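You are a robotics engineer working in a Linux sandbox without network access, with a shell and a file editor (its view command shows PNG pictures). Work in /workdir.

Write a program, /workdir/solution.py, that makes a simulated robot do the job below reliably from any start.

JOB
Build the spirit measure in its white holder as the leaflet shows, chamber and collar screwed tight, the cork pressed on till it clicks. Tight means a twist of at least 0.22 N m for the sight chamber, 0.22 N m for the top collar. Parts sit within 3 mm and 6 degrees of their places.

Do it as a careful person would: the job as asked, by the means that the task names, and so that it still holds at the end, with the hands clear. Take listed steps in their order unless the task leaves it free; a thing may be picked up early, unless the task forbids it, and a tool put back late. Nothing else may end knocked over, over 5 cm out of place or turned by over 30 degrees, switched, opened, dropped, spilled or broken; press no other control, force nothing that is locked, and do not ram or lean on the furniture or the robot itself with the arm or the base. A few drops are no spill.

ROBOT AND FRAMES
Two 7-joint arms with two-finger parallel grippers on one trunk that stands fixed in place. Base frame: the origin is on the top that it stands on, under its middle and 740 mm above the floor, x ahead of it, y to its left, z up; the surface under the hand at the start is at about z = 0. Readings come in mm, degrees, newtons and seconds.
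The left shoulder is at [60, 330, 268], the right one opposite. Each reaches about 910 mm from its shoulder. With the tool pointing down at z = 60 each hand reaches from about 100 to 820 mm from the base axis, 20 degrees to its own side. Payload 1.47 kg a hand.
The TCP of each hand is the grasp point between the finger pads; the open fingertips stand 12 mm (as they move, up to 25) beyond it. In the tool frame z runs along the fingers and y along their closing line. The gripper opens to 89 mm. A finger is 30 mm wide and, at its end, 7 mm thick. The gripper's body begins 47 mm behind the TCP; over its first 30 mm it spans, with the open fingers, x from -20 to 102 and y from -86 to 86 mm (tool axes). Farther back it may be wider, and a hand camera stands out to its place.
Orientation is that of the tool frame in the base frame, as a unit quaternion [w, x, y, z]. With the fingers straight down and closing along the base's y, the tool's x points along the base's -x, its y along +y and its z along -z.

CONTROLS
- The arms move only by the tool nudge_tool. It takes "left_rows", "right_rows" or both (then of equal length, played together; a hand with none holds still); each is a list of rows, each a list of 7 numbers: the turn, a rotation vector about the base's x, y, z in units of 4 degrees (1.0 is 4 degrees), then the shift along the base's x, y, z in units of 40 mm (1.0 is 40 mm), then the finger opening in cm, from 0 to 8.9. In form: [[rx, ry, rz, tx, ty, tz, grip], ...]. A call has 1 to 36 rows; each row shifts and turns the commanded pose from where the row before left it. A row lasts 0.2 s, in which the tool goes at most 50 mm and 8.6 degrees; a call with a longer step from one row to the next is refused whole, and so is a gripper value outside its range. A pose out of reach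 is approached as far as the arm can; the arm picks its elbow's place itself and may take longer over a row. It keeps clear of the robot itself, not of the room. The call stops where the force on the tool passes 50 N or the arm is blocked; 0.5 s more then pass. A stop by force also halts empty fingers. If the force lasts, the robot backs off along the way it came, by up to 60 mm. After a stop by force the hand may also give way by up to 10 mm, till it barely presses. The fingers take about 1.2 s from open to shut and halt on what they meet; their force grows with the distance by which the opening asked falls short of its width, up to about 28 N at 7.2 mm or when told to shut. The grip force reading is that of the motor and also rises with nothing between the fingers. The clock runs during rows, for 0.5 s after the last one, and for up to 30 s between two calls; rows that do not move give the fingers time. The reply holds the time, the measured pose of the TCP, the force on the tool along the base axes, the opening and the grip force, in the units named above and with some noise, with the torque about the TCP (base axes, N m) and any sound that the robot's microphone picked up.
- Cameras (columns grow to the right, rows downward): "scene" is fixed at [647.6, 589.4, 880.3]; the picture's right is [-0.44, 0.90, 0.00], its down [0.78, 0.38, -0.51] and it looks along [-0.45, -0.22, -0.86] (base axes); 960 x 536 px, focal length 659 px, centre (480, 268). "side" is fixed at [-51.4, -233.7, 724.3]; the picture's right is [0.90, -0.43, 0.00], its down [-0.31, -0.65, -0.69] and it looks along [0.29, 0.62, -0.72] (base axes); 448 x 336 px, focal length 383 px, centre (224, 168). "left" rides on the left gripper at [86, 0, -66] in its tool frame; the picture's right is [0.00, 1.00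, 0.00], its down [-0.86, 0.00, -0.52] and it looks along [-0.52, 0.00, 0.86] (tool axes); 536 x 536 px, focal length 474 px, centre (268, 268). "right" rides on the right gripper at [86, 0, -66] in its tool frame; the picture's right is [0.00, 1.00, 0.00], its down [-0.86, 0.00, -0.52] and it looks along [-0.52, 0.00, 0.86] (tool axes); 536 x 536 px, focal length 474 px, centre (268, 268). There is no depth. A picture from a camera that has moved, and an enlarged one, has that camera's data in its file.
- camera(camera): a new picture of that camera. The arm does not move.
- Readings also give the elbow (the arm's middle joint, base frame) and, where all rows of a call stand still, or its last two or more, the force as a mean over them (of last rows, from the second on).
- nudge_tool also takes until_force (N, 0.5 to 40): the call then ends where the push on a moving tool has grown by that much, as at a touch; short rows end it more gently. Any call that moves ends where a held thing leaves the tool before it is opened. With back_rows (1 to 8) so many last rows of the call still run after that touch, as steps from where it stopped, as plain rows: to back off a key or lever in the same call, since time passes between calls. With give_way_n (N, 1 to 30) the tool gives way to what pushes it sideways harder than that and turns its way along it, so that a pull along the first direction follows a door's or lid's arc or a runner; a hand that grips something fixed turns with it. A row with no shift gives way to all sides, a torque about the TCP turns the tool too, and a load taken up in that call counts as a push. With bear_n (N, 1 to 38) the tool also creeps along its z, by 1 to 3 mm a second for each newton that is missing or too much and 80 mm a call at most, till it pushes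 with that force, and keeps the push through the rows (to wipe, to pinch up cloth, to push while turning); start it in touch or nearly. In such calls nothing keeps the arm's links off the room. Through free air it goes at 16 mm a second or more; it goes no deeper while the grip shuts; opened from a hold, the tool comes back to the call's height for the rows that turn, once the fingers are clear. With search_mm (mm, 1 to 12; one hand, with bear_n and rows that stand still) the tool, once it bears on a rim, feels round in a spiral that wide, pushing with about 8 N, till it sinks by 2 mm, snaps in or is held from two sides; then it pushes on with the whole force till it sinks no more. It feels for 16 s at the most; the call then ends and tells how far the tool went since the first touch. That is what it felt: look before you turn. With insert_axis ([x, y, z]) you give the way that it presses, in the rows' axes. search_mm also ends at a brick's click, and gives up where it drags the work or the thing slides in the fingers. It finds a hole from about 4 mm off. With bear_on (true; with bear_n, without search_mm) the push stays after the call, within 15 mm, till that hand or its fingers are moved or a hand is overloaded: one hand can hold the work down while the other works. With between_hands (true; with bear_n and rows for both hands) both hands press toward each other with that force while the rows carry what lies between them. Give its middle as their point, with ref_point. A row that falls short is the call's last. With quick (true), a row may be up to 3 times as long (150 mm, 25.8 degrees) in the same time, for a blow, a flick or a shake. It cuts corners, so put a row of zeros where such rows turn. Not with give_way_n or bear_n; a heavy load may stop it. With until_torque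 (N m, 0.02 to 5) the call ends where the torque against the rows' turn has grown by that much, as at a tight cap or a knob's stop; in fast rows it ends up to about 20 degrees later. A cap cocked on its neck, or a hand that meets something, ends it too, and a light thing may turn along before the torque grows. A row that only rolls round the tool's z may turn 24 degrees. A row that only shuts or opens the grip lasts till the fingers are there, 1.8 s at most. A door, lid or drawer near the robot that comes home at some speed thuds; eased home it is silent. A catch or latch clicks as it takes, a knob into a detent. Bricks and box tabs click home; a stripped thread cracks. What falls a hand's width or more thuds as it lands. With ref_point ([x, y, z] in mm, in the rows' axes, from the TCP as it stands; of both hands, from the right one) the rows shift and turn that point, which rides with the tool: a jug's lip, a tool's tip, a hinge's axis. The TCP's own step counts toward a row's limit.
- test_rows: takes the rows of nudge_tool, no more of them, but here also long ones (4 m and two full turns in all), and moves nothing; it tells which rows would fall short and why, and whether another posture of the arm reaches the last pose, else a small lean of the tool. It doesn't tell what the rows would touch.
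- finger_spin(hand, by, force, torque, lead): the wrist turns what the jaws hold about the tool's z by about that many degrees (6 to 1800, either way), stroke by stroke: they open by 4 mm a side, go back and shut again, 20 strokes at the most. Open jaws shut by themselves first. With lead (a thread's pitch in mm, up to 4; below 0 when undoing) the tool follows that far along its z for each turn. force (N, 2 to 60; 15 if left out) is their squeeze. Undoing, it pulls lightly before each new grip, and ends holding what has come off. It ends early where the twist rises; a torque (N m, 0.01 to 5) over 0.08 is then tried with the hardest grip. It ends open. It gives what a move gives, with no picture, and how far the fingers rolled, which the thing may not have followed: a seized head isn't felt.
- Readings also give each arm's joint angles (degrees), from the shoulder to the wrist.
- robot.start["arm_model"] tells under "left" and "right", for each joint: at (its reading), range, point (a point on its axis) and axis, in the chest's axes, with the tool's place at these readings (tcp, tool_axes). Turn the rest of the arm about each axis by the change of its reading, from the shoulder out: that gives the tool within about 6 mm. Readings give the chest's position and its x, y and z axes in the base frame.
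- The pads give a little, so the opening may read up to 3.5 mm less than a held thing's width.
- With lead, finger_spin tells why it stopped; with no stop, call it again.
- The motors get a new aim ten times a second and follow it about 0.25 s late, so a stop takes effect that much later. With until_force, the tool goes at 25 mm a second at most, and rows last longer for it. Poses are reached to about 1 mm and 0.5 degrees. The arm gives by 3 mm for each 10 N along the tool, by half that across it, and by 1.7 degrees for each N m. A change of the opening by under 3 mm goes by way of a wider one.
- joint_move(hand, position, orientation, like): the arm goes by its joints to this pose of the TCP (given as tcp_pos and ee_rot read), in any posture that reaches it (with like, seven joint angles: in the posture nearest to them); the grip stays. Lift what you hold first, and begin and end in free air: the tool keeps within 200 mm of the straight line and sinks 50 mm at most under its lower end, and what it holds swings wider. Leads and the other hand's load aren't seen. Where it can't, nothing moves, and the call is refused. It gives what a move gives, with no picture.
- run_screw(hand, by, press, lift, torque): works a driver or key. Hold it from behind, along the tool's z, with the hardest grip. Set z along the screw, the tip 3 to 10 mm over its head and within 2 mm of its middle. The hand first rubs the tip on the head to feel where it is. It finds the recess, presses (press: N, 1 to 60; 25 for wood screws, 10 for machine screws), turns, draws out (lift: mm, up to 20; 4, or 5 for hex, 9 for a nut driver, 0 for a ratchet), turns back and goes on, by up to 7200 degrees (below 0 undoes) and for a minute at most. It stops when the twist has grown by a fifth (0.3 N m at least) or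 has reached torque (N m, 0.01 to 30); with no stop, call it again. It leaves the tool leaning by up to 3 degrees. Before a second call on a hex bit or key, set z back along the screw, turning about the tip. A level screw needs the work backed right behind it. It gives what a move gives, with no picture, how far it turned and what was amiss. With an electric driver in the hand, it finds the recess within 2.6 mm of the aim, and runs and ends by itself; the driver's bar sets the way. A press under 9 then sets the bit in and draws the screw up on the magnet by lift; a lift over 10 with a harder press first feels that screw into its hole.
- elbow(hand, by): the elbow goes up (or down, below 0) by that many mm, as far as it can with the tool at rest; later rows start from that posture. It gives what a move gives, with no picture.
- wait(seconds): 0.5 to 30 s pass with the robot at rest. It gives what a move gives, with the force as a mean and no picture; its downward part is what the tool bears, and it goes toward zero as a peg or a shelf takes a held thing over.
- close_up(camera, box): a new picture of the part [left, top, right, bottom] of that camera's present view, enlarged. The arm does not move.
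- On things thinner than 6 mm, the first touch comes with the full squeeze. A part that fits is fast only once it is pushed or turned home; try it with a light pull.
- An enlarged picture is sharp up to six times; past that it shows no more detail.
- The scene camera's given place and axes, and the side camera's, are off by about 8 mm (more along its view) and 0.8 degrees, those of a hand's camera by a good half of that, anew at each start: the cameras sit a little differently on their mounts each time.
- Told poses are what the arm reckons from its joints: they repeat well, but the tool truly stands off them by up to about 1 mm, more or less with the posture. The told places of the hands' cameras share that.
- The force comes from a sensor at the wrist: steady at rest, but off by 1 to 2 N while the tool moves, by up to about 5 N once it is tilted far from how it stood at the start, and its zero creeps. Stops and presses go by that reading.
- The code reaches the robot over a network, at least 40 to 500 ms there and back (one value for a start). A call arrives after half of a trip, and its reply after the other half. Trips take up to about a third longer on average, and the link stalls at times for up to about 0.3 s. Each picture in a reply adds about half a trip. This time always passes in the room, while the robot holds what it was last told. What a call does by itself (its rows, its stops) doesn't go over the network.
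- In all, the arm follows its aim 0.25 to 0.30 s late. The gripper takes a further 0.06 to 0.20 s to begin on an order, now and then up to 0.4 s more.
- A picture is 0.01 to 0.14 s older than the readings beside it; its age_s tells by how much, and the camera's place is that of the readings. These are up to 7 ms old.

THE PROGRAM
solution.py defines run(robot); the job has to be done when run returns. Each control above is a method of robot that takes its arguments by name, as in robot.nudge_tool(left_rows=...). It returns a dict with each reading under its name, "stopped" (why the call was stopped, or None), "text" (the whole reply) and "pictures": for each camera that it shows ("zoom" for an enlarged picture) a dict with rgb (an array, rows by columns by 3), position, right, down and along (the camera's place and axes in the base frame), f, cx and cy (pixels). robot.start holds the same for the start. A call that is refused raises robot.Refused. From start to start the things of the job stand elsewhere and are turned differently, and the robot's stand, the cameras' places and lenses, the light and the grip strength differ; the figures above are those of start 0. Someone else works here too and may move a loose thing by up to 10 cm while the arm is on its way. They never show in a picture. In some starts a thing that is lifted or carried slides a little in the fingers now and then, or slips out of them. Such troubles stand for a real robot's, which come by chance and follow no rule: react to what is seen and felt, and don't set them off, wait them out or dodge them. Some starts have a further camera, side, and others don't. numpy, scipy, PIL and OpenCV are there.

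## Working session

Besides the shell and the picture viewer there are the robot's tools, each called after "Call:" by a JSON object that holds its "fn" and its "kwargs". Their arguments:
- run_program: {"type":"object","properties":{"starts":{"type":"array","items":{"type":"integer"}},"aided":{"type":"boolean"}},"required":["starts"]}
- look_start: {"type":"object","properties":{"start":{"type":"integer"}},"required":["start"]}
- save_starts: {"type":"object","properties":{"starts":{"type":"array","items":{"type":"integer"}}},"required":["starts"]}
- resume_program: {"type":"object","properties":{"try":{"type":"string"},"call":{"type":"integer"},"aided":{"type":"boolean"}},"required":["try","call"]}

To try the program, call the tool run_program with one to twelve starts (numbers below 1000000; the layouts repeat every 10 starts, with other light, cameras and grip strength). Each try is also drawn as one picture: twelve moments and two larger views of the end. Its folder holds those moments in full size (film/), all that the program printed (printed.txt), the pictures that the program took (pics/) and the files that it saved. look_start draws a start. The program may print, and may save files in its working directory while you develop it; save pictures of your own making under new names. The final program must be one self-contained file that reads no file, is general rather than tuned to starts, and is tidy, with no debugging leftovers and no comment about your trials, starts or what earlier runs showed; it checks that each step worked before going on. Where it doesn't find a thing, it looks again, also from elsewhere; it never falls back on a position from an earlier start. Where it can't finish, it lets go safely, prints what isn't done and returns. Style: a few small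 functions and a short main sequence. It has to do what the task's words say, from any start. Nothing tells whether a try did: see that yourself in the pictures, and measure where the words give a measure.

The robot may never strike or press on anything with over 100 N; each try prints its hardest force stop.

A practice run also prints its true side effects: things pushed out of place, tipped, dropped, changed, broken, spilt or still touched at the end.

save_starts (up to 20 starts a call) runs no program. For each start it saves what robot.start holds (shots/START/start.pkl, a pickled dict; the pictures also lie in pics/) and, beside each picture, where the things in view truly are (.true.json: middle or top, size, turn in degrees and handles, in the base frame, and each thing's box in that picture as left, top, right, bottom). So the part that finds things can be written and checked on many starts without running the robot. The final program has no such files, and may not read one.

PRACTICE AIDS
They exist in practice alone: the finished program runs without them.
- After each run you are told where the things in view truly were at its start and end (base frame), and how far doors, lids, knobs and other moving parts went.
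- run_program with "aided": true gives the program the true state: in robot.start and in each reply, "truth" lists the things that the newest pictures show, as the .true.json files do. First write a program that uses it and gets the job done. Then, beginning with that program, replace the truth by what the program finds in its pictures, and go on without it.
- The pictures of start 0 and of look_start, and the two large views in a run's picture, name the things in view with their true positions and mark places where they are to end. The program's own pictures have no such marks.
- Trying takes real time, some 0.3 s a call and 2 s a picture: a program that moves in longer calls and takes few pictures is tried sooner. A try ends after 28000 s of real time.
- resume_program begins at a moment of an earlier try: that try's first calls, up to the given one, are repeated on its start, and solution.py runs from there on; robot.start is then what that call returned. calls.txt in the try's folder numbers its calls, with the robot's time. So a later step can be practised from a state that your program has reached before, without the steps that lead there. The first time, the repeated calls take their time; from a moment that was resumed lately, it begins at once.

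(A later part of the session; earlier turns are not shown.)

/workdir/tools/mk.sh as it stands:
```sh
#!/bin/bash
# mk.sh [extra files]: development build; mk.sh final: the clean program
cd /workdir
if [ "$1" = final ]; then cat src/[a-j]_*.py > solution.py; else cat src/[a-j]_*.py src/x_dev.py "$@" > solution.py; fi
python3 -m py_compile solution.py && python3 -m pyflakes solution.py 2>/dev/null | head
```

```bash
cd /workdir; tools/mk.sh final; awk 'length>120' solution.py; wc -l solution.py; grep -nE "open\(|pickle|truth|start [0-9]|debug|TODO" solution.py; sed -n '1,/^class Eye/p' src/f_eye.py; cat src/g_find.py
```

```text
1414 solution.py

# ---------------------------------------------------------------- the hand camera

CAMERA_AT, CAMERA_AXES = np.array([86.3, 0, -66.3]), turn(1, -31.06) @ turn(2, 90)  # in the tool frame
TINTS = np.array([[1 / 3, 1 / 3, 1 / 3], [1, 0, -1], [-.5, 1, -.5]], np.float32).T  # lightness, redness, greenness


def sample(image, U):
    """Reads an image at the pixels U (rows by columns by 2)."""
    return cv2.remap(image, U.astype(np.float32), None, cv2.INTER_LINEAR, borderMode=cv2.BORDER_REPLICATE)


def unhidden(P, eye, solids):
    """Which points can be seen from eye past these solids."""
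    rays = P[:, None] + unit(eye - P)[:, None] * np.r_[.5:8:.5, 8:100:1.5][:, None]
    seen = np.ones(len(P), bool)
    for solid in solids:
        near = seen & (norm(np.cross(solid.middle - P, unit(eye - P)), axis=1) < solid.shape.size / 2)
        if solid.shape.sheer < .5:
            seen[near] = ~solid.shape.inside(solid.local(rays[near])).any(1)
    return seen


class View:
    """A picture of the hand camera. Its mount is that camera's shift and turn from the told place."""

    def __init__(self, picture, hand, mount):
        self.rgb, self.f, self.centre = picture['rgb'], picture['f'], np.array([picture['cx'], picture['cy']]) - .5
        self.at, self.axes, self.mount = hand.p + hand.R @ CAMERA_AT, hand.R @ CAMERA_AXES, mount
        y, z = hand.gap / 2, tip(hand.gap)
        finger = [[(-15, y, z - 39), (15, y + 7.5, z)], [(-9, y + 3, z - 62), (9, y + 16, z - 12)]]
        shapes = [Shape(boxes=np.multiply(finger, [1, side, 1])) for side in (1, -1)]
        self.fingers = [Thing('finger', shape, p=hand.p, R=hand.R) for shape in shapes]
        self.shades = cv2.GaussianBlur(np.log(self.rgb.astype(np.float32) + 25), (0, 0), 1.1)
        self.slopes = [cv2.Sobel(self.shades, -1, *order, scale=1 / 8) for order in ((1, 0), (0, 1))]

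    @property
    def eye(self):
        return self.at + self.axes @ self.mount[:3]

    def project(self, P, change=np.zeros(6)):
        v = ((P - self.at) @ self.axes - self.mount[:3] - change[:3]) @ spin(self.mount[3:] + change[3:])
        return v[..., :2] / np.maximum(v[..., 2:], 1) * self.f + self.centre

    def shows(self, U):
        return np.all((U > 2) & (U < np.array(self.rgb.shape[1::-1]) - 3), -1)

    def outline(self, things, others, pace):
        """The edge points of things that should show here, and the edges' normals in the picture."""
        edges = [thing.shape.edges(thing.local(self.eye), pace) for thing in things]
        P = np.vstack([thing.world(points) for thing, (points, _) in zip(things, edges)])
        T = np.vstack([tangents @ thing.R.T for thing, (_, tangents) in zip(things, edges)])
        U = self.project(P)
        along = self.project(P + T) - U
        keep = self.shows(U) & (norm(along, axis=1) > .3 * np.median(norm(along, axis=1)))
        keep[keep] = unhidden(P[keep], self.eye, [*things, *others, *self.fingers])
        return P[keep], unit(along[keep])[:, ::-1] * [1, -1]

    def redness(self, thing, others):
        """How much redder than blue the picture is where a thing should show."""
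        P = thing.world(thing.shape.cloud)
        P = P[unhidden(P, self.eye, [*others, *self.fingers])]
        return np.mean(sample(self.shades, self.project(P)[None]) @ TINTS[:, 1]) if len(P) else 0

    def crossings(self, U, N, reach):
        """Offsets and strengths of the clearest picture edges met along the normals N within reach pixels of U."""
        steps = np.arange(-reach, reach + .1, .5)
        gx, gy = (sample(slope, U[:, None] + steps[:, None] * N[:, None]) for slope in self.slopes)
        nx, ny = N.T[..., None, None]
        e = np.maximum(((gx * nx + gy * ny) ** 2 - 2 * (gy * nx - gx * ny) ** 2).sum(2), 0) + 1e-9
        peaks = e / (e + .012 ** 2) * np.sqrt(e / ndimage.maximum_filter1d(e, 17))
        peaks *= e == ndimage.maximum_filter1d(e, 5)
        best = np.argsort(-peaks, 1)[:, :7]
        return steps[best], np.take_along_axis(peaks, best, 1)


def settle(J, offsets, strengths, spread, now, tries):
    """The change of parameters that lays most model points on picture edges, and how well each point then lies."""
    prior = 1 / np.maximum(spread, 1e-4) ** 2
    steps = np.random.default_rng(0).normal(size=(tries, len(spread))) * spread * (np.arange(tries) > 0)[:, None]
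    for blur in np.geomspace(max(np.abs(offsets).max() / 6, 2.5), 1.3, 14):
        pull = strengths * np.exp(-.5 * ((offsets - (steps @ J.T)[..., None]) / blur) ** 2)
        weight = 1 / (pull.sum(2) + .15) / 9
        H = (J.T * (pull.sum(2) * weight)[:, None]) @ J + np.diag(prior)
        steps = np.linalg.solve(H, (((pull * offsets).sum(2) * weight) @ J - prior * now)[..., None])[..., 0]
    lie = pull.max(2)
    best = np.argmax(lie.mean(1) - .004 * ((steps + now) ** 2 * prior).sum(1))
    return steps[best], lie[best]


def fit(things, views, spread, others=(), axes=np.eye(3), loose=np.zeros(6)):
    """Shifts and turns things as one till their edges lie on those in the views; gives the share that was matched.

    spread says how far they may be off along and about the given axes, loose the same of the camera's mount.
    Of several views each may also drift a little, as the arm stands off its told pose.
    """
    def moved(P, x):
        return (P - pivot) @ spin(axes @ x[3:6]).T + pivot + axes @ x[:3]
    spread = np.r_[spread, loose, np.full(2 * len(views), .35 * (len(views) > 1))]
    total, lie = np.zeros(len(spread)), [0]
    for reach, tries in ((50, 40), (14, 1), (6, 1)):
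        pivot, rows = things[0].world((things[0].hold.low + things[0].hold.high) / 2 * UP), []
        for view, which in zip(views, np.eye(len(views))):
            P, N = view.outline(things, others, max(.7, max(thing.shape.size for thing in things) / 60))
            if len(P) > 20:
                U, drift = view.project(P), np.kron(which, N) * view.f / norm(pivot - view.eye)
                slopes = [np.sum((view.project(moved(P, x), x[6:]) - U) * N, 1) * 100 for x in np.eye(12) / 100]
                J, U = np.c_[np.transpose(slopes), drift], U + N * (drift @ total[12:, None])
                rows.append((J, *view.crossings(U, N, min(reach, 6 + int(2.5 * norm(J * spread, axis=1).max())))))
        if not rows:
            return 0.
        x, lie = settle(*map(np.vstack, zip(*rows)), spread, total, tries)
        total += x
        views[0].mount += x[6:12]
        for thing in things:
            thing.p, thing.R = moved(thing.p, x), spin(axes @ x[3:6]) @ thing.R
    return float(np.mean(lie))


class Eye:
# ---------------------------------------------------------------- finding things on the table

class Overview:
    """A wide view from above, sorted into bare table, colours against the table's, edges by direction, and changes."""

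    def __init__(self, view, earlier, table):
        self.view, self.tint = view, view.shades @ TINTS - table
        shades, near = view.shades - np.median(view.shades - earlier, (0, 1)), np.ones((5, 5))
        self.changed = np.maximum(shades - cv2.dilate(earlier, near), cv2.erode(earlier, near) - shades).max(2) > .06
        smooth, (gx, gy) = cv2.GaussianBlur(self.tint, (0, 0), 1.2), view.slopes
        alike = (norm(smooth[..., 1:], axis=2) < .04) & ((gx ** 2 + gy ** 2).mean(2) < .016 ** 2)
        self.tint[..., 0] -= np.median(smooth[alike, 0]) if alike.sum() > 20000 else 0
        patches = ndimage.label(alike & (np.abs(self.tint[..., 0] + .12) < .48))[0]
        self.bare = (np.bincount(patches.ravel()) > 6000)[patches] & (patches > 0)
        self.open = np.ones(alike.shape, np.uint8)
        for finger in view.fingers:
            rims = view.project(finger.world(finger.shape.rims)).astype(np.int32)
            cv2.fillConvexPoly(self.open, cv2.convexHull(rims), 0)
        self.open = cv2.erode(self.open, np.ones((15, 15)), borderValue=0) > 0
        ridges = []
        for nx, ny, _ in turn(2, np.arange(0, 180, 15))[..., 1].astype(np.float32):
            e = np.maximum(((gx * nx + gy * ny) ** 2 - 2 * (gy * nx - gx * ny) ** 2).sum(2), 0) + 1e-9
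            ridges.append(cv2.GaussianBlur(e / (e + .03 ** 2) * np.sqrt(e / cv2.dilate(e, np.ones((5, 5)))), (0, 0), 1))
        self.ridges = np.int8((ridges - cv2.GaussianBlur(np.mean(ridges, 0), (0, 0), 4)) * self.open * 100)

    def erase(self, thing):
        """Takes a known thing's edges, and all of it that stands above a plate's height, out of the search."""
        solid, shown = thing.world(thing.shape.cloud), np.zeros(self.open.shape, np.uint8)
        shown.flat[self.pixels(np.vstack([self.view.outline([thing], (), 1)[0], solid[solid[:, 2] > PLATE + 1]]))] = 1
        shown = cv2.dilate(shown, np.ones((5, 5))) > 0
        self.ridges[:, shown] = 0
        self.changed[shown] &= not thing.base

    def pixels(self, spots, P=np.zeros((1, 3))):
        """Flat indices of the pixels that show the points P about each of the spots."""
        view, side = self.view, len(self.open)
        axes = view.axes @ spin(view.mount[3:])
        x, y, z = np.float32((spots - view.eye) @ axes).T[..., None] + np.float32(P @ axes).T[:, None]
        column, row = (np.clip(k * (view.f / z) + side / 2, 0, side - 1).astype(np.int32) for k in (x, y))
        return row * side + column


class Survey:
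    """Charts of the table made from several overviews, and a search for things in them."""

    def __init__(self, pairs, base):
        near = CELLS[np.abs(norm(CELLS - base * [1, 1, 0] - [20, 0, 0], axis=2) - 110) < 20]
        shades = [sample(view.shades, view.project(near)[None])[0, view.shows(view.project(near))] for view, _ in pairs]
        self.views, self.known = [Overview(*pair, np.median(np.vstack(shades) @ TINTS, 0)) for pair in pairs], []
        self.chart()

    def learn(self, *things):
        self.known += things
        for view, thing in product(self.views, things):
            view.erase(thing)

    def chart(self):
        self.bare, mat, wood = np.zeros((3, *CELLS.shape[:2]), bool)
        for view in self.views:
            at = view.pixels(CELLS.reshape(-1, 3)).reshape(mat.shape)
            seen, (light, red, green) = view.open.take(at), view.tint.reshape(-1, 3).T.take(at, 1)
            self.bare |= seen & view.bare.take(at)
            mat |= seen & (green > .25) & (red < .2)
            wood |= seen & (red > .4) & (light > -.35)
        self.mat, self.wood = (broad(ndimage.binary_closing(patch, iterations=5), 56) for patch in (mat, wood))

    def showing(self, spots, P):
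        """Each view, the spots that it shows, and its pixels of the points P about them."""
        for view in self.views:
            seen = view.open.take(view.pixels(spots, P.mean(0)[None]))[:, 0]
            yield view, seen, view.pixels(spots[seen], P)

    def colours(self, spots, P):
        """Mean lightness, redness and greenness at the points P about each spot, and the spread of the lightness."""
        total, count = np.zeros((len(spots), 4)), np.full((len(spots), 1), .001)
        for view, seen, at in self.showing(spots, P):
            tint = view.tint.reshape(-1, 3).take(at, 0)
            total[seen] += np.c_[tint.mean(1), tint[..., 0].std(1)]
            count[seen] += 1
        return total / count

    def edginess(self, spots, P, T):
        total, count = np.zeros(len(spots)), np.full(len(spots), .4)
        for view, seen, at in self.showing(spots, P):
            way = np.round(heading((T @ view.view.axes).T) / 15).astype(np.int32) % 12
            total[seen] += view.ridges.take(at + way * view.open.size).mean(1) / 100
            count[seen] += 1
        return total / count

    def change(self, spots, P):
        """The share of the points P about each spot that look otherwise than in an earlier survey."""
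        total, count = np.zeros(len(spots)), np.full(len(spots), .001)
        for view, seen, at in self.showing(spots, P):
            total[seen] += view.changed.take(at).mean(1)
            count[seen] += 1
        return total / count

    def spots(self, thing):
        """Points where a thing may rest, on the table or on something low, and whether it is level around them."""
        level, raised = self.bare | self.mat | self.wood, np.where(self.wood, BOARD, PLATE * self.mat)
        free, studded = ~self.bare & (norm(CELLS, axis=2) > MAST), self.wood.copy()
        for other in self.known:
            level |= footprint(other, 6)
            if not other.base:
                raised[footprint(other, 2)], studded[footprint(other, 2)] = PLATE, True
            elif other.fixing != 'rubber' or thing.fixing == 'rubber':
                free &= ~footprint(other, 4)
        free &= distance_to(level) < thing.shape.size / 2
        return np.vstack([(CELLS + raised[..., None] * UP)[free], CELLS[free & studded] + STUB * UP]), level

    def search(self, thing):
        """The places where a thing seems to rest, best first, each with its likeliest poses there."""
        def likeness(P, T, bulk):
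            off_colour = norm((self.colours(spots, bulk) - tints) / allowed, axis=1)
            return hint + self.edginess(spots, P, T) - .01 * off_colour ** 2
        (spots, level), (_, red, _, mottle), found = self.spots(thing), np.abs(thing.tint), []
        around = (thing.shape.size / 2 + 8) * turn(2, np.arange(0, 360, 15))[..., 0]
        tints = thing.tint + thing.shape.sheer * self.colours(spots, around) * [0, 1, 1, 0]
        allowed = .16, .04 + .15 * red, .02 + .08 * red, .06 + .2 * mottle
        _, _, P, T, bulk, _ = next(attitudes(thing))
        hint = .2 * level[cell(spots[:, None] + around)].mean(1) + .3 * self.change(spots, bulk)
        keep = np.argsort(self.bare[cell(spots[:, None] + bulk / 2)].mean(1) - likeness(P, T, bulk))[:2000]
        spots, hint, tints = spots[keep], hint[keep], tints[keep]
        for tilt, R, P, T, bulk, foot in attitudes(thing):
            score = likeness(P, T, bulk) - .3 * self.bare[cell(spots[:, None] + bulk)].mean(1) - .03 * (tilt > 0)
            for _ in range(4):
                spot = spots[score.argmax()]
                found.append((score.max(), spot, spot + foot, R))
                score[norm(spots - spot, axis=1) < 20] = -9
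        return gather(found)


def attitudes(thing):
    """For each way that a thing can rest on a spot: its tilt, axes, edges, their directions, its bulk and its foot."""
    shape, eye = thing.shape, np.array([1., 0, 480])
    for tilt, roll in [(0, 0), *thing.rests]:
        model = Thing('', shape, R=turn(1, tilt) @ turn(2, roll), p=np.zeros(3))
        model.p = -UP * model.floor - model.middle * [1, 1, 0]
        P, T = Shape.edges(shape, model.local(eye), 1)
        P, T = model.world(P), T @ model.R.T
        keep = np.random.default_rng(0).permutation(np.flatnonzero(np.abs(T[:, 2]) < .7))[:600]
        keep = keep[unhidden(P[keep], eye, [model])][:int(shape.size / 2) + 45]
        ways = max(24, int(shape.size / 2)) if len(shape.boxes) or tilt % 180 else 1
        for Q in turn(2, np.linspace(0, 360, ways, endpoint=False)):
            yield tilt, Q @ model.R, P[keep] @ Q.T, T[keep] @ Q.T, model.world(shape.cloud[:40]) @ Q.T, Q @ model.p


def gather(found):
    """Groups scored poses by place, and keeps at each place a few that differ in their axis or their height."""
    places = []
    for score, spot, p, R in sorted(found, key=lambda entry: -entry[0]):
        poses = next((poses for at, _, poses in places if norm(at - spot) < 20), None)
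        if poses is None:
            places.append((spot, score, [(p, R)]))
        elif len(poses) < 5 and all(R[:, 2] @ Q[:, 2] < .95 or abs(p[2] - q[2]) > 5 for q, Q in poses):
            poses.append((p, R))
    return places
```

```bash
cd /workdir; cp solution.py old/final_v10.py; md5sum solution.py
```

```text
48492f4d6f7e5c6c203b6ebc42e37d3c  solution.py
```

Call:
{"fn": "run_program", "kwargs": {"starts": [300,301,302,303,304,305]}}

```text
start 300: the program ran to its end; ended at 707 s after 323 calls; force stops 0; side effects: none; picture: runs/064_start300/film.png
truly, at the start (base frame, mm): valve body middle [121.0, 202.0, 30.0], turned -70.0 degrees; valve spring middle [196.0, 595.0, 13.0], turned -118.0 degrees; plunger middle [147.0, 558.0, 25.0], turned 119.0 degrees; chamber seal middle [318.0, 580.0, 21.0], turned -3.0 degrees; chamber seal middle [314.0, 500.0, 21.0], turned -3.0 degrees; size ring middle [389.0, 370.0, 6.0], turned -146.0 degrees; sight chamber middle [221.0, 296.0, 34.0], turned -58.0 degrees; top collar middle [97.0, 79.0, 27.0], turned 56.0 degrees; bottle cork middle [216.0, 356.0, 13.0], turned -73.0 degrees; linen organiser middle [152.0, 860.0, 18.0], turned -180.0 degrees; shaker mat middle [255.0, -15.0, 3.0], turned -90.0 degrees; shaker leaflet middle [559.0, -230.0, 133.0], turned -90.0 degrees; measure leaflet middle [611.0, 313.0, 133.0], turned -89.0 degrees; small shaker middle [250.0, -203.0, 68.0], turned -90.0 degrees; divider middle [380.0, 695.0, 34.0], turned 180.0 degrees; divider rest middle [380.0, 695.0, 10.0], turned 180.0 degrees
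truly, at the end (base frame, mm): valve body middle [311.0, 350.0, 36.0], turned -89.0 degrees; plunger middle [306.0, 351.0, 83.0], turned 59.0 degrees; chamber seal middle [305.0, 350.0, 49.0], turned -48.0 degrees; chamber seal middle [305.0, 350.0, 105.0], turned -34.0 degrees; size ring middle [306.0, 350.0, 134.0], turned -146.0 degrees; sight chamber middle [305.0, 350.0, 86.0], turned -53.0 degrees; top collar middle [305.0, 350.0, 135.0], turned 73.0 degrees; bottle cork middle [305.0, 350.0, 153.0], turned -118.0 degrees; drying board middle [356.0, 537.0, 16.0], turned -93.0 degrees; measure leaflet middle [611.0, 313.0, 133.0], turned -89.0 degrees; grip block middle [335.0, -430.0, 61.0], turned -90.0 degrees; mixing ball middle [335.0, -508.0, 26.0], turned 0.0 degrees; shaker tray middle [285.0, -430.0, 7.0], turned -90.0 degrees; divider middle [380.0, 695.0, 34.0], turned 180.0 degrees; neck seal middle [335.0, -352.0, 9.0], turned 0.0 degrees; divider rest middle [380.0, 695.0, 10.0], turned 180.0 degrees

start 301: the program ran to its end; ended at 787 s after 372 calls; force stops 0; side effects: none; picture: runs/064_start301/film.png
truly, at the start (base frame, mm): valve body middle [99.0, 578.0, 30.0], turned -36.0 degrees; valve spring middle [357.0, 609.0, 13.0], turned -84.0 degrees; plunger middle [362.0, 548.0, 25.0], turned 141.0 degrees; chamber seal middle [214.0, 677.0, 21.0], turned 0.0 degrees; chamber seal middle [214.0, 597.0, 21.0], turned 0.0 degrees; size ring middle [192.0, 466.0, 6.0], turned 9.0 degrees; sight chamber middle [308.0, 305.0, 34.0], turned -45.0 degrees; top collar middle [228.0, 280.0, 27.0], turned 27.0 degrees; bottle cork middle [336.0, 214.0, 13.0], turned -36.0 degrees; shaker leaflet middle [559.0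, -130.0, 133.0], turned -90.0 degrees; shaker mat middle [255.0, 85.0, 3.0], turned -90.0 degrees; small shaker middle [250.0, -103.0, 68.0], turned -90.0 degrees; neck seal middle [335.0, -252.0, 9.0], turned 0.0 degrees; drying board middle [254.0, 637.0, 16.0], turned -90.0 degrees; linen organiser middle [152.0, 960.0, 18.0], turned -180.0 degrees; grip block middle [335.0, -330.0, 61.0], turned -90.0 degrees
truly, at the end (base frame, mm): valve body middle [311.0, 450.0, 36.0], turned -89.0 degrees; valve spring middle [306.0, 450.0, 65.0], turned -52.0 degrees; plunger middle [306.0, 450.0, 83.0], turned 174.0 degrees; chamber seal middle [305.0, 450.0, 49.0], turned -45.0 degrees; chamber seal middle [305.0, 450.0, 105.0], turned -75.0 degrees; size ring middle [305.0, 450.0, 134.0], turned 38.0 degrees; sight chamber middle [305.0, 450.0, 86.0], turned -27.0 degrees; top collar middle [305.0, 450.0, 135.0], turned 49.0 degrees; bottle cork middle [305.0, 450.0, 153.0], turned -6.0 degrees; measure leaflet middle [522.0, 441.0, 133.0], turned -94.0 degrees; drying board middle [254.0, 637.0, 16.0], turned -90.0 degrees; grip block middle [335.0, -330.0, 61.0], turned -90.0 degrees; mixing ball middle [335.0, -408.0, 26.0], turned 0.0 degrees; divider middle [380.0, 795.0, 34.0], turned 180.0 degrees; shaker tray middle [285.0, -330.0, 7.0], turned -90.0 degrees; divider rest middle [380.0, 795.0, 10.0], turned 180.0 degrees
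Setback: the valve body is no longer where it was

start 302: the program ran to its end; ended at 697 s after 334 calls; force stops 0; side effects: none; picture: runs/064_start302/film.png
truly, at the start (base frame, mm): valve body middle [369.0, 421.0, 30.0], turned 53.0 degrees; valve spring middle [417.0, 565.0, 13.0], turned 12.0 degrees; plunger middle [209.0, 464.0, 25.0], turned 100.0 degrees; chamber seal middle [235.0, 632.0, 21.0], turned -1.0 degrees; chamber seal middle [234.0, 552.0, 21.0], turned -1.0 degrees; size ring middle [151.0, 455.0, 6.0], turned 135.0 degrees; sight chamber middle [395.0, 173.0, 34.0], turned 94.0 degrees; top collar middle [252.0, 317.0, 27.0], turned 144.0 degrees; bottle cork middle [232.0, 257.0, 13.0], turned -166.0 degrees; linen organiser middle [152.0, 910.0, 18.0], turned -180.0 degrees; shaker mat middle [255.0, 35.0, 3.0], turned -90.0 degrees; drying board middle [274.0, 591.0, 16.0], turned -91.0 degrees; small shaker middle [250.0, -153.0, 68.0], turned -90.0 degrees; shaker leaflet middle [559.0, -180.0, 133.0], turned -90.0 degrees; divider middle [380.0, 745.0, 34.0], turned 180.0 degrees; divider rest middle [380.0, 745.0, 10.0], turned 180.0 degrees
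truly, at the end (base frame, mm): valve body middle [312.0, 400.0, 36.0], turned -89.0 degrees; valve spring middle [305.0, 400.0, 65.0], turned 4.0 degrees; plunger middle [306.0, 401.0, 83.0], turned 73.0 degrees; chamber seal middle [306.0, 401.0, 49.0], turned -44.0 degrees; chamber seal middle [305.0, 400.0, 105.0], turned -34.0 degrees; size ring middle [305.0, 400.0, 134.0], turned 105.0 degrees; sight chamber middle [305.0, 400.0, 86.0], turned 131.0 degrees; top collar middle [305.0, 400.0, 135.0], turned 133.0 degrees; bottle cork middle [305.0, 400.0, 153.0], turned -136.0 degrees; measure leaflet middle [572.0, 340.0, 133.0], turned -87.0 degrees; drying board middle [274.0, 591.0, 16.0], turned -91.0 degrees; grip block middle [335.0, -380.0, 61.0], turned -90.0 degrees; mixing ball middle [335.0, -458.0, 26.0], turned 0.0 degrees; shaker tray middle [285.0, -380.0, 7.0], turned -90.0 degrees; divider middle [380.0, 745.0, 34.0], turned 180.0 degrees; divider rest middle [380.0, 745.0, 10.0], turned 180.0 degrees

start 303: the program ran to its end; ended at 727 s after 322 calls; force stops 0; side effects: none; picture: runs/064_start303/film.png
truly, at the start (base frame, mm): valve body middle [371.0, 240.0, 30.0], turned -103.0 degrees; valve spring middle [232.0, 281.0, 13.0], turned 61.0 degrees; plunger middle [366.0, 477.0, 25.0], turned 156.0 degrees; chamber seal middle [222.0, 433.0, 21.0], turned 1.0 degrees; chamber seal middle [224.0, 353.0, 21.0], turned 1.0 degrees; size ring middle [159.0, 109.0, 6.0], turned -174.0 degrees; sight chamber middle [176.0, -11.0, 34.0], turned -133.0 degrees; top collar middle [37.0, 179.0, 27.0], turned -21.0 degrees; bottle cork middle [223.0, 229.0, 13.0], turned -46.0 degrees; measure leaflet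 middle [578.0, 154.0, 133.0], turned -96.0 degrees; divider middle [380.0, 545.0, 34.0], turned 180.0 degrees; divider rest middle [380.0, 545.0, 10.0], turned 180.0 degrees; straw cup middle [513.0, 550.0, 35.0], turned 0.0 degrees; drying board middle [263.0, 393.0, 16.0], turned -89.0 degrees; shaker mat middle [255.0, -165.0, 3.0], turned -90.0 degrees; linen organiser middle [152.0, 710.0, 18.0], turned -180.0 degrees
truly, at the end (base frame, mm): valve body middle [312.0, 200.0, 36.0], turned -89.0 degrees; valve spring middle [305.0, 200.0, 65.0], turned 49.0 degrees; plunger middle [305.0, 199.0, 83.0], turned 112.0 degrees; chamber seal middle [304.0, 200.0, 49.0], turned -62.0 degrees; chamber seal middle [305.0, 200.0, 105.0], turned 1.0 degrees; size ring middle [305.0, 200.0, 134.0], turned -129.0 degrees; sight chamber middle [305.0, 200.0, 86.0], turned -99.0 degrees; top collar middle [305.0, 200.0, 135.0], turned -35.0 degrees; bottle cork middle [305.0, 200.0, 153.0], turned -16.0 degrees; measure leaflet middle [578.0, 154.0, 133.0], turned -96.0 degrees; grip block middle [335.0, -580.0, 61.0], turned -90.0 degrees; drying board middle [263.0, 393.0, 16.0], turned -89.0 degrees; neck seal middle [335.0, -502.0, 9.0], turned 0.0 degrees; small shaker middle [250.0, -353.0, 68.0], turned -90.0 degrees; mixing ball middle [335.0, -658.0, 26.0], turned 0.0 degrees; shaker tray middle [285.0, -580.0, 7.0], turned -90.0 degrees

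start 304: the program ran to its end; ended at 894 s after 460 calls; force stops 0; side effects: none; picture: runs/064_start304/film.png
truly, at the start (base frame, mm): valve body middle [94.0, 223.0, 30.0], turned 82.0 degrees; valve spring middle [225.0, 561.0, 13.0], turned -162.0 degrees; plunger middle [364.0, 549.0, 25.0], turned -43.0 degrees; chamber seal middle [306.0, 497.0, 21.0], turned 8.0 degrees; chamber seal middle [318.0, 418.0, 21.0], turned 8.0 degrees; size ring middle [425.0, 280.0, 6.0], turned 66.0 degrees; sight chamber middle [368.0, 191.0, 34.0], turned 141.0 degrees; top collar middle [249.0, 122.0, 27.0], turned 150.0 degrees; bottle cork middle [208.0, 301.0, 13.0], turned -6.0 degrees; linen organiser middle [152.0, 810.0, 18.0], turned -180.0 degrees; shaker mat middle [255.0, -65.0, 3.0], turned -90.0 degrees; shaker leaflet middle [559.0, -280.0, 133.0], turned -90.0 degrees; measure leaflet middle [593.0, 321.0, 133.0], turned -91.0 degrees; divider middle [380.0, 645.0, 34.0], turned 180.0 degrees; small shaker middle [250.0, -253.0, 68.0], turned -90.0 degrees; divider rest middle [380.0, 645.0, 10.0], turned 180.0 degrees
truly, at the end (base frame, mm): valve body middle [312.0, 300.0, 36.0], turned -89.0 degrees; valve spring middle [305.0, 300.0, 65.0], turned 140.0 degrees; plunger middle [305.0, 300.0, 83.0], turned 168.0 degrees; chamber seal middle [305.0, 300.0, 105.0], turned 52.0 degrees; chamber seal middle [305.0, 300.0, 49.0], turned -65.0 degrees; size ring middle [305.0, 299.0, 134.0], turned 111.0 degrees; sight chamber middle [305.0, 300.0, 86.0], turned 174.0 degrees; top collar middle [305.0, 300.0, 135.0], turned -173.0 degrees; bottle cork middle [305.0, 300.0, 153.0], turned 38.0 degrees; measure leaflet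 middle [593.0, 321.0, 133.0], turned -91.0 degrees; drying board middle [352.0, 463.0, 16.0], turned -82.0 degrees; grip block middle [335.0, -480.0, 61.0], turned -90.0 degrees; mixing ball middle [335.0, -558.0, 26.0], turned 0.0 degrees; shaker tray middle [285.0, -480.0, 7.0], turned -90.0 degrees; neck seal middle [335.0, -402.0, 9.0], turned 0.0 degrees; divider middle [380.0, 645.0, 34.0], turned 180.0 degrees
Setback: the arm was stopped: stopped (left hand): the held thing left the tool; the commanded pose is now the measured one
Setback: the lower seal is not seen in the fingers

start 305: the program ran to its end; ended at 862 s after 378 calls; force stops 0; side effects: none; picture: runs/064_start305/film.png
truly, at the start (base frame, mm): valve body middle [137.0, 519.0, 30.0], turned -98.0 degrees; valve spring middle [363.0, 798.0, 13.0], turned 42.0 degrees; plunger middle [356.0, 554.0, 25.0], turned -173.0 degrees; chamber seal middle [182.0, 737.0, 21.0], turned 1.0 degrees; chamber seal middle [183.0, 658.0, 21.0], turned 1.0 degrees; size ring middle [55.0, 780.0, 6.0], turned 16.0 degrees; sight chamber middle [341.0, 468.0, 34.0], turned -158.0 degrees; top collar middle [17.0, 547.0, 27.0], turned -166.0 degrees; bottle cork middle [344.0, 303.0, 13.0], turned -99.0 degrees; shaker leaflet middle [509.0, -30.0, 133.0], turned -90.0 degrees; small shaker middle [200.0, -3.0, 68.0], turned -90.0 degrees; drying board middle [222.0, 698.0, 16.0], turned -89.0 degrees; neck seal middle [285.0, -152.0, 9.0], turned 0.0 degrees; grip block middle [285.0, -230.0, 61.0], turned -90.0 degrees; shaker mat middle [205.0, 185.0, 3.0], turned -90.0 degrees; divider middle [330.0, 895.0, 34.0], turned 180.0 degrees
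truly, at the end (base frame, mm): valve body middle [262.0, 550.0, 36.0], turned -89.0 degrees; valve spring middle [255.0, 549.0, 65.0], turned 82.0 degrees; plunger middle [256.0, 550.0, 83.0], turned -142.0 degrees; chamber seal middle [255.0, 551.0, 105.0], turned -78.0 degrees; chamber seal middle [255.0, 550.0, 49.0], turned 32.0 degrees; size ring middle [255.0, 549.0, 134.0], turned -29.0 degrees; sight chamber middle [255.0, 550.0, 86.0], turned -137.0 degrees; top collar middle [255.0, 550.0, 135.0], turned 96.0 degrees; bottle cork middle [255.0, 550.0, 153.0], turned -54.0 degrees; drying board middle [222.0, 698.0, 16.0], turned -89.0 degrees; measure leaflet middle [510.0, 439.0, 133.0], turned -84.0 degrees; divider middle [330.0, 895.0, 34.0], turned 180.0 degrees; mixing ball middle [285.0, -308.0, 26.0], turned 0.0 degrees; divider rest middle [330.0, 895.0, 10.0], turned 180.0 degrees; grip block middle [285.0, -230.0, 61.0], turned -90.0 degrees
Setback: the spring is no longer where it was
```

Call:
{"fn": "run_program", "kwargs": {"starts": [306,307,308,309,310,311]}}

```text
start 306: the program ran to its end; ended at 704 s after 310 calls; force stops 0; side effects: none; picture: runs/065_start306/film.png
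truly, at the start (base frame, mm): valve body middle [247.0, 273.0, 30.0], turned -141.0 degrees; valve spring middle [328.0, 352.0, 19.0], turned -17.0 degrees; plunger middle [252.0, 406.0, 25.0], turned -168.0 degrees; chamber seal middle [144.0, 579.0, 21.0], turned 24.0 degrees; chamber seal middle [176.0, 506.0, 21.0], turned 24.0 degrees; size ring middle [176.0, 383.0, 6.0], turned 47.0 degrees; sight chamber middle [395.0, 276.0, 34.0], turned 160.0 degrees; top collar middle [405.0, 395.0, 27.0], turned 37.0 degrees; bottle cork middle [352.0, 169.0, 13.0], turned -128.0 degrees; linen organiser middle [152.0, 910.0, 18.0], turned -180.0 degrees; shaker leaflet middle [559.0, -180.0, 133.0], turned -90.0 degrees; drying board middle [197.0, 558.0, 16.0], turned -66.0 degrees; small shaker middle [250.0, -153.0, 68.0], turned -90.0 degrees; divider middle [380.0, 745.0, 34.0], turned 180.0 degrees; shaker mat middle [255.0, 35.0, 3.0], turned -90.0 degrees; divider rest middle [380.0, 745.0, 10.0], turned 180.0 degrees
truly, at the end (base frame, mm): valve body middle [312.0, 400.0, 36.0], turned -89.0 degrees; valve spring middle [305.0, 401.0, 65.0], turned 0.0 degrees; plunger middle [306.0, 401.0, 83.0], turned -166.0 degrees; chamber seal middle [305.0, 401.0, 49.0], turned -35.0 degrees; chamber seal middle [305.0, 400.0, 105.0], turned -5.0 degrees; size ring middle [306.0, 400.0, 134.0], turned 32.0 degrees; sight chamber middle [305.0, 400.0, 86.0], turned 178.0 degrees; top collar middle [305.0, 400.0, 135.0], turned 30.0 degrees; bottle cork middle [305.0, 400.0, 153.0], turned -84.0 degrees; measure leaflet middle [578.0, 396.0, 133.0], turned -92.0 degrees; drying board middle [197.0, 558.0, 16.0], turned -66.0 degrees; grip block middle [335.0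, -380.0, 61.0], turned -90.0 degrees; mixing ball middle [335.0, -458.0, 26.0], turned 0.0 degrees; shaker tray middle [285.0, -380.0, 7.0], turned -90.0 degrees; divider middle [380.0, 745.0, 34.0], turned 180.0 degrees; divider rest middle [380.0, 745.0, 10.0], turned 180.0 degrees

start 307: the program ran to its end; ended at 1093 s after 491 calls; force stops 0; side effects: none; picture: runs/065_start307/film.png
truly, at the start (base frame, mm): valve body middle [233.0, 292.0, 30.0], turned 52.0 degrees; valve spring middle [240.0, 416.0, 7.0], turned -90.0 degrees; plunger middle [141.0, 580.0, 25.0], turned -48.0 degrees; chamber seal middle [256.0, 618.0, 21.0], turned -4.0 degrees; chamber seal middle [251.0, 538.0, 21.0], turned -4.0 degrees; size ring middle [381.0, 249.0, 6.0], turned -134.0 degrees; sight chamber middle [430.0, 426.0, 34.0], turned -102.0 degrees; top collar middle [415.0, 336.0, 27.0], turned 47.0 degrees; bottle cork middle [180.0, 213.0, 13.0], turned 12.0 degrees; drying board middle [293.0, 576.0, 16.0], turned -94.0 degrees; shaker leaflet middle [559.0, -180.0, 133.0], turned -90.0 degrees; measure leaflet middle [599.0, 396.0, 133.0], turned -89.0 degrees; shaker mat middle [255.0, 35.0, 3.0], turned -90.0 degrees; divider middle [380.0, 745.0, 34.0], turned 180.0 degrees; divider rest middle [380.0, 745.0, 10.0], turned 180.0 degrees; straw cup middle [513.0, 750.0, 35.0], turned 0.0 degrees
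truly, at the end (base frame, mm): valve body middle [312.0, 401.0, 36.0], turned -90.0 degrees; valve spring middle [306.0, 401.0, 65.0], turned 144.0 degrees; chamber seal middle [305.0, 400.0, 49.0], turned -50.0 degrees; chamber seal middle [305.0, 401.0, 105.0], turned -95.0 degrees; size ring middle [306.0, 401.0, 134.0], turned -80.0 degrees; sight chamber middle [305.0, 401.0, 86.0], turned -83.0 degrees; top collar middle [305.0, 401.0, 135.0], turned 64.0 degrees; bottle cork middle [305.0, 401.0, 153.0], turned 56.0 degrees; measure leaflet middle [599.0, 396.0, 133.0], turned -89.0 degrees; drying board middle [293.0, 576.0, 16.0], turned -94.0 degrees; grip block middle [335.0, -380.0, 61.0], turned -90.0 degrees; mixing ball middle [335.0, -458.0, 26.0], turned 0.0 degrees; shaker tray middle [285.0, -380.0, 7.0], turned -90.0 degrees; divider middle [380.0, 745.0, 34.0], turned 180.0 degrees; divider rest middle [380.0, 745.0, 10.0], turned 180.0 degrees; neck seal middle [335.0, -302.0, 9.0], turned 0.0 degrees
Setback: the spring is no longer where it was
Setback: the arm was stopped: stopped (left hand): the held thing left the tool; the commanded pose is now the measured one

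start 308: the program ran to its end; ended at 758 s after 367 calls; force stops 0; side effects: none; picture: runs/065_start308/film.png
truly, at the start (base frame, mm): valve body middle [115.0, 614.0, 30.0], turned 0.0 degrees; valve spring middle [96.0, 419.0, 13.0], turned 78.0 degrees; plunger middle [141.0, 491.0, 25.0], turned -172.0 degrees; chamber seal middle [225.0, 653.0, 21.0], turned 8.0 degrees; chamber seal middle [236.0, 574.0, 21.0], turned 8.0 degrees; size ring middle [437.0, 436.0, 6.0], turned 60.0 degrees; sight chamber middle [248.0, 317.0, 34.0], turned -178.0 degrees; top collar middle [181.0, 345.0, 27.0], turned 107.0 degrees; bottle cork middle [395.0, 325.0, 13.0], turned -6.0 degrees; shaker leaflet middle [559.0, -130.0, 133.0], turned -90.0 degrees; small shaker middle [250.0, -103.0, 68.0], turned -90.0 degrees; shaker mat middle [255.0, 85.0, 3.0], turned -90.0 degrees; linen organiser middle [152.0, 960.0, 18.0], turned -180.0 degrees; drying board middle [270.0, 619.0, 16.0], turned -82.0 degrees; measure leaflet middle [592.0, 353.0, 133.0], turned -89.0 degrees; divider middle [380.0, 795.0, 34.0], turned 180.0 degrees
truly, at the end (base frame, mm): valve body middle [312.0, 450.0, 36.0], turned -89.0 degrees; chamber seal middle [305.0, 450.0, 105.0], turned 39.0 degrees; chamber seal middle [305.0, 450.0, 49.0], turned -20.0 degrees; size ring middle [305.0, 450.0, 134.0], turned 75.0 degrees; sight chamber middle [305.0, 450.0, 86.0], turned -159.0 degrees; top collar middle [305.0, 450.0, 135.0], turned 110.0 degrees; bottle cork middle [305.0, 450.0, 153.0], turned 24.0 degrees; drying board middle [270.0, 619.0, 16.0], turned -82.0 degrees; measure leaflet middle [592.0, 353.0, 133.0], turned -89.0 degrees; grip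 block middle [335.0, -330.0, 61.0], turned -90.0 degrees; mixing ball middle [335.0, -408.0, 26.0], turned 0.0 degrees; divider middle [380.0, 795.0, 34.0], turned 180.0 degrees; shaker tray middle [285.0, -330.0, 7.0], turned -90.0 degrees; divider rest middle [380.0, 795.0, 10.0], turned 180.0 degrees

start 309: the program ran to its end; ended at 665 s after 314 calls; force stops 0; side effects: none; picture: runs/065_start309/film.png
truly, at the start (base frame, mm): valve body middle [158.0, 483.0, 30.0], turned 83.0 degrees; valve spring middle [340.0, 266.0, 13.0], turned -83.0 degrees; plunger middle [374.0, 675.0, 25.0], turned 167.0 degrees; chamber seal middle [262.0, 585.0, 21.0], turned 13.0 degrees; chamber seal middle [281.0, 507.0, 21.0], turned 13.0 degrees; size ring middle [322.0, 204.0, 6.0], turned 96.0 degrees; sight chamber middle [434.0, 415.0, 34.0], turned 73.0 degrees; top collar middle [233.0, 225.0, 27.0], turned 135.0 degrees; bottle cork middle [428.0, 323.0, 13.0], turned 81.0 degrees; shaker mat middle [255.0, 35.0, 3.0], turned -90.0 degrees; small shaker middle [250.0, -153.0, 68.0], turned -90.0 degrees; shaker leaflet middle [559.0, -180.0, 133.0], turned -90.0 degrees; linen organiser middle [152.0, 910.0, 18.0], turned -180.0 degrees; measure leaflet middle [589.0, 321.0, 133.0], turned -94.0 degrees; divider middle [380.0, 745.0, 34.0], turned 180.0 degrees
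truly, at the end (base frame, mm): valve body middle [311.0, 400.0, 36.0], turned -89.0 degrees; valve spring middle [304.0, 400.0, 65.0], turned -60.0 degrees; plunger middle [304.0, 400.0, 83.0], turned 138.0 degrees; chamber seal middle [305.0, 400.0, 105.0], turned -17.0 degrees; chamber seal middle [305.0, 400.0, 49.0], turned 0.0 degrees; size ring middle [305.0, 400.0, 134.0], turned 140.0 degrees; sight chamber middle [305.0, 400.0, 86.0], turned 59.0 degrees; top collar middle [305.0, 400.0, 135.0], turned 173.0 degrees; bottle cork middle [305.0, 400.0, 153.0], turned 96.0 degrees; drying board middle [310.0, 555.0, 16.0], turned -77.0 degrees; measure leaflet middle [589.0, 321.0, 133.0], turned -94.0 degrees; grip block middle [335.0, -380.0, 61.0], turned -90.0 degrees; mixing ball middle [335.0, -458.0, 26.0], turned 0.0 degrees; shaker tray middle [285.0, -380.0, 7.0], turned -90.0 degrees; divider middle [380.0, 745.0, 34.0], turned 180.0 degrees; divider rest middle [380.0, 745.0, 10.0], turned 180.0 degrees

start 310: the program ran to its end; ended at 917 s after 390 calls; force stops 0; side effects: none; picture: runs/065_start310/film.png
truly, at the start (base frame, mm): valve body middle [121.0, 202.0, 30.0], turned -70.0 degrees; valve spring middle [196.0, 595.0, 13.0], turned -118.0 degrees; plunger middle [147.0, 558.0, 25.0], turned 119.0 degrees; chamber seal middle [318.0, 580.0, 21.0], turned -3.0 degrees; chamber seal middle [314.0, 500.0, 21.0], turned -3.0 degrees; size ring middle [389.0, 370.0, 6.0], turned -146.0 degrees; sight chamber middle [221.0, 296.0, 34.0], turned -58.0 degrees; top collar middle [97.0, 79.0, 27.0], turned 56.0 degrees; bottle cork middle [216.0, 356.0, 13.0], turned -73.0 degrees; linen organiser middle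 [152.0, 860.0, 18.0], turned -180.0 degrees; shaker mat middle [255.0, -15.0, 3.0], turned -90.0 degrees; shaker leaflet middle [559.0, -230.0, 133.0], turned -90.0 degrees; measure leaflet middle [611.0, 313.0, 133.0], turned -89.0 degrees; small shaker middle [250.0, -203.0, 68.0], turned -90.0 degrees; divider middle [380.0, 695.0, 34.0], turned 180.0 degrees; divider rest middle [380.0, 695.0, 10.0], turned 180.0 degrees
truly, at the end (base frame, mm): valve body middle [312.0, 350.0, 36.0], turned -89.0 degrees; valve spring middle [304.0, 350.0, 65.0], turned -174.0 degrees; plunger middle [305.0, 350.0, 83.0], turned 58.0 degrees; chamber seal middle [305.0, 350.0, 49.0], turned -48.0 degrees; chamber seal middle [305.0, 350.0, 105.0], turned 11.0 degrees; size ring middle [305.0, 349.0, 134.0], turned -146.0 degrees; sight chamber middle [305.0, 350.0, 86.0], turned -49.0 degrees; top collar middle [305.0, 350.0, 135.0], turned 75.0 degrees; bottle cork middle [305.0, 350.0, 153.0], turned -75.0 degrees; drying board middle [356.0, 537.0, 16.0], turned -93.0 degrees; grip block middle [335.0, -430.0, 61.0], turned -90.0 degrees; measure leaflet middle [611.0, 313.0, 133.0], turned -89.0 degrees; mixing ball middle [335.0, -508.0, 26.0], turned 0.0 degrees; shaker tray middle [285.0, -430.0, 7.0], turned -90.0 degrees; neck seal middle [335.0, -352.0, 9.0], turned 0.0 degrees; divider middle [380.0, 695.0, 34.0], turned 180.0 degrees
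Setback: the cork is not seen in the fingers

start 311: the program ran to its end; ended at 775 s after 370 calls; force stops 0; side effects: none; picture: runs/065_start311/film.png
truly, at the start (base frame, mm): valve body middle [99.0, 578.0, 30.0], turned -36.0 degrees; valve spring middle [357.0, 609.0, 13.0], turned -84.0 degrees; plunger middle [362.0, 548.0, 25.0], turned 141.0 degrees; chamber seal middle [214.0, 677.0, 21.0], turned 0.0 degrees; chamber seal middle [214.0, 597.0, 21.0], turned 0.0 degrees; size ring middle [192.0, 466.0, 6.0], turned 9.0 degrees; sight chamber middle [308.0, 305.0, 34.0], turned -45.0 degrees; top collar middle [228.0, 280.0, 27.0], turned 27.0 degrees; bottle cork middle [336.0, 214.0, 13.0], turned -36.0 degrees; small shaker middle [250.0, -103.0, 68.0], turned -90.0 degrees; drying board middle [254.0, 637.0, 16.0], turned -90.0 degrees; shaker leaflet middle [559.0, -130.0, 133.0], turned -90.0 degrees; shaker mat middle [255.0, 85.0, 3.0], turned -90.0 degrees; linen organiser middle [152.0, 960.0, 18.0], turned -180.0 degrees; divider middle [380.0, 795.0, 34.0], turned 180.0 degrees; divider rest middle [380.0, 795.0, 10.0], turned 180.0 degrees
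truly, at the end (base frame, mm): valve body middle [312.0, 450.0, 36.0], turned -89.0 degrees; chamber seal middle [305.0, 451.0, 49.0], turned -44.0 degrees; chamber seal middle [304.0, 451.0, 105.0], turned -75.0 degrees; size ring middle [305.0, 450.0, 134.0], turned 39.0 degrees; sight chamber middle [305.0, 450.0, 86.0], turned -27.0 degrees; top collar middle [305.0, 450.0, 135.0], turned 44.0 degrees; bottle cork middle [305.0, 450.0, 153.0], turned -6.0 degrees; measure leaflet middle [522.0, 441.0, 133.0], turned -94.0 degrees; drying board middle [254.0, 637.0, 16.0], turned -90.0 degrees; grip block middle [335.0, -330.0, 61.0], turned -90.0 degrees; mixing ball middle [335.0, -408.0, 26.0], turned 0.0 degrees; divider middle [380.0, 795.0, 34.0], turned 180.0 degrees; shaker tray middle [285.0, -330.0, 7.0], turned -90.0 degrees; divider rest middle [380.0, 795.0, 10.0], turned 180.0 degrees
Setback: the spring is no longer where it was
```

View /workdir/runs/064_start304/film.png

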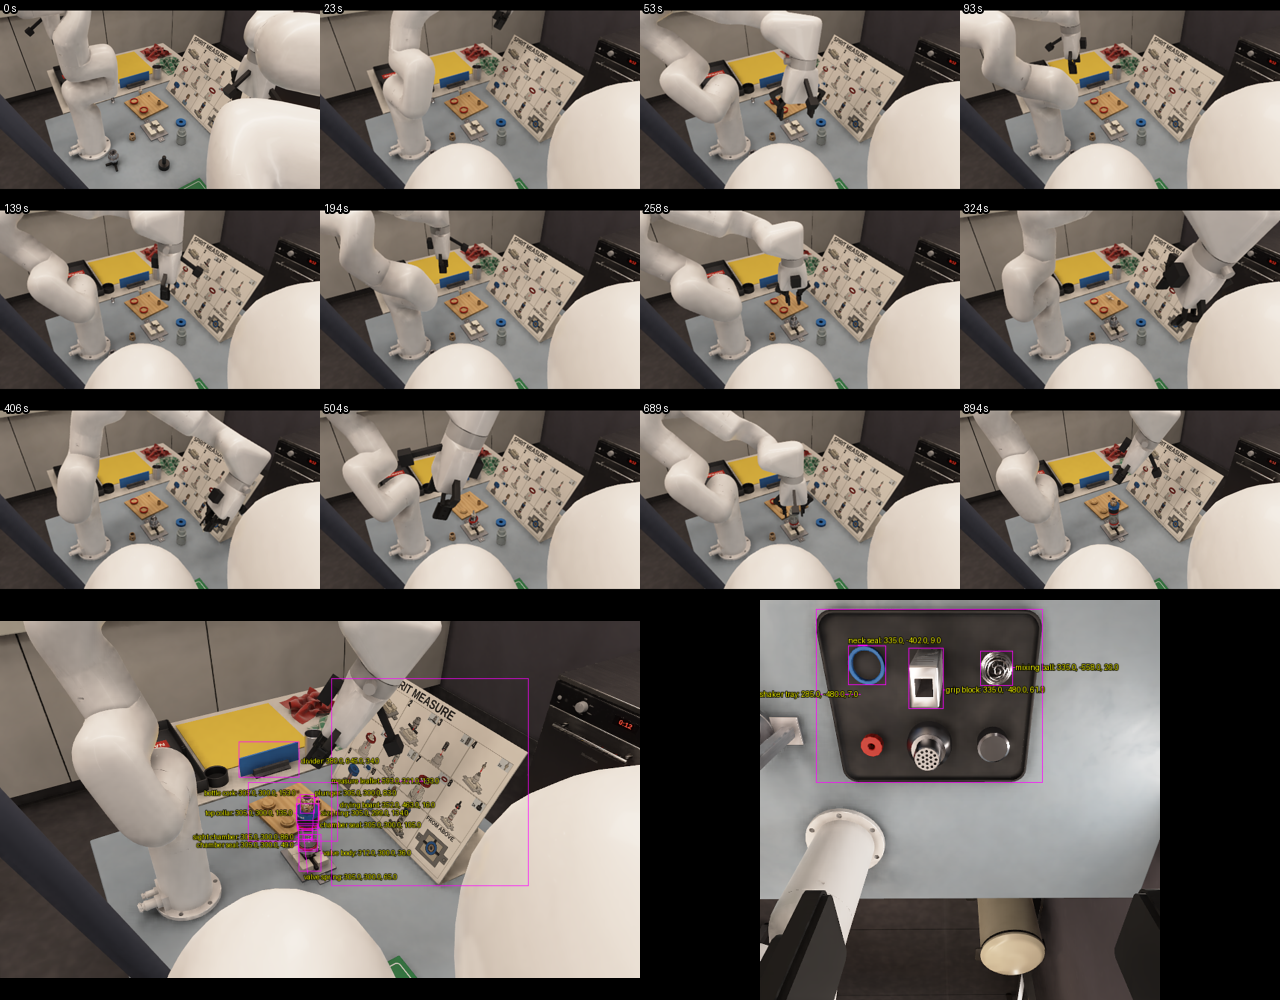

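```bash
cd /workdir; ls runs/064_start300; grep -iE "finger_spin" runs/064_start300/calls.txt | cut -c1-260; grep -ciE "snap" runs/064_start30*/calls.txt; tail -5 runs/064_start300/calls.txt | cut -c1-200
```

```text
calls.txt
film
film.png
pics
printed.txt
solution.py
213 466.9 s finger_spin
270 608.7 s finger_spin
271 634.0 s finger_spin
runs/064_start300/calls.txt:0
runs/064_start301/calls.txt:0
runs/064_start302/calls.txt:0
runs/064_start303/calls.txt:0
runs/064_start304/calls.txt:0
runs/064_start305/calls.txt:0
319 702.3 s nudge_tool
320 703.6 s nudge_tool
321 705.3 s nudge_tool
322 705.5 s close_up
323 707.1 s nudge_tool
```

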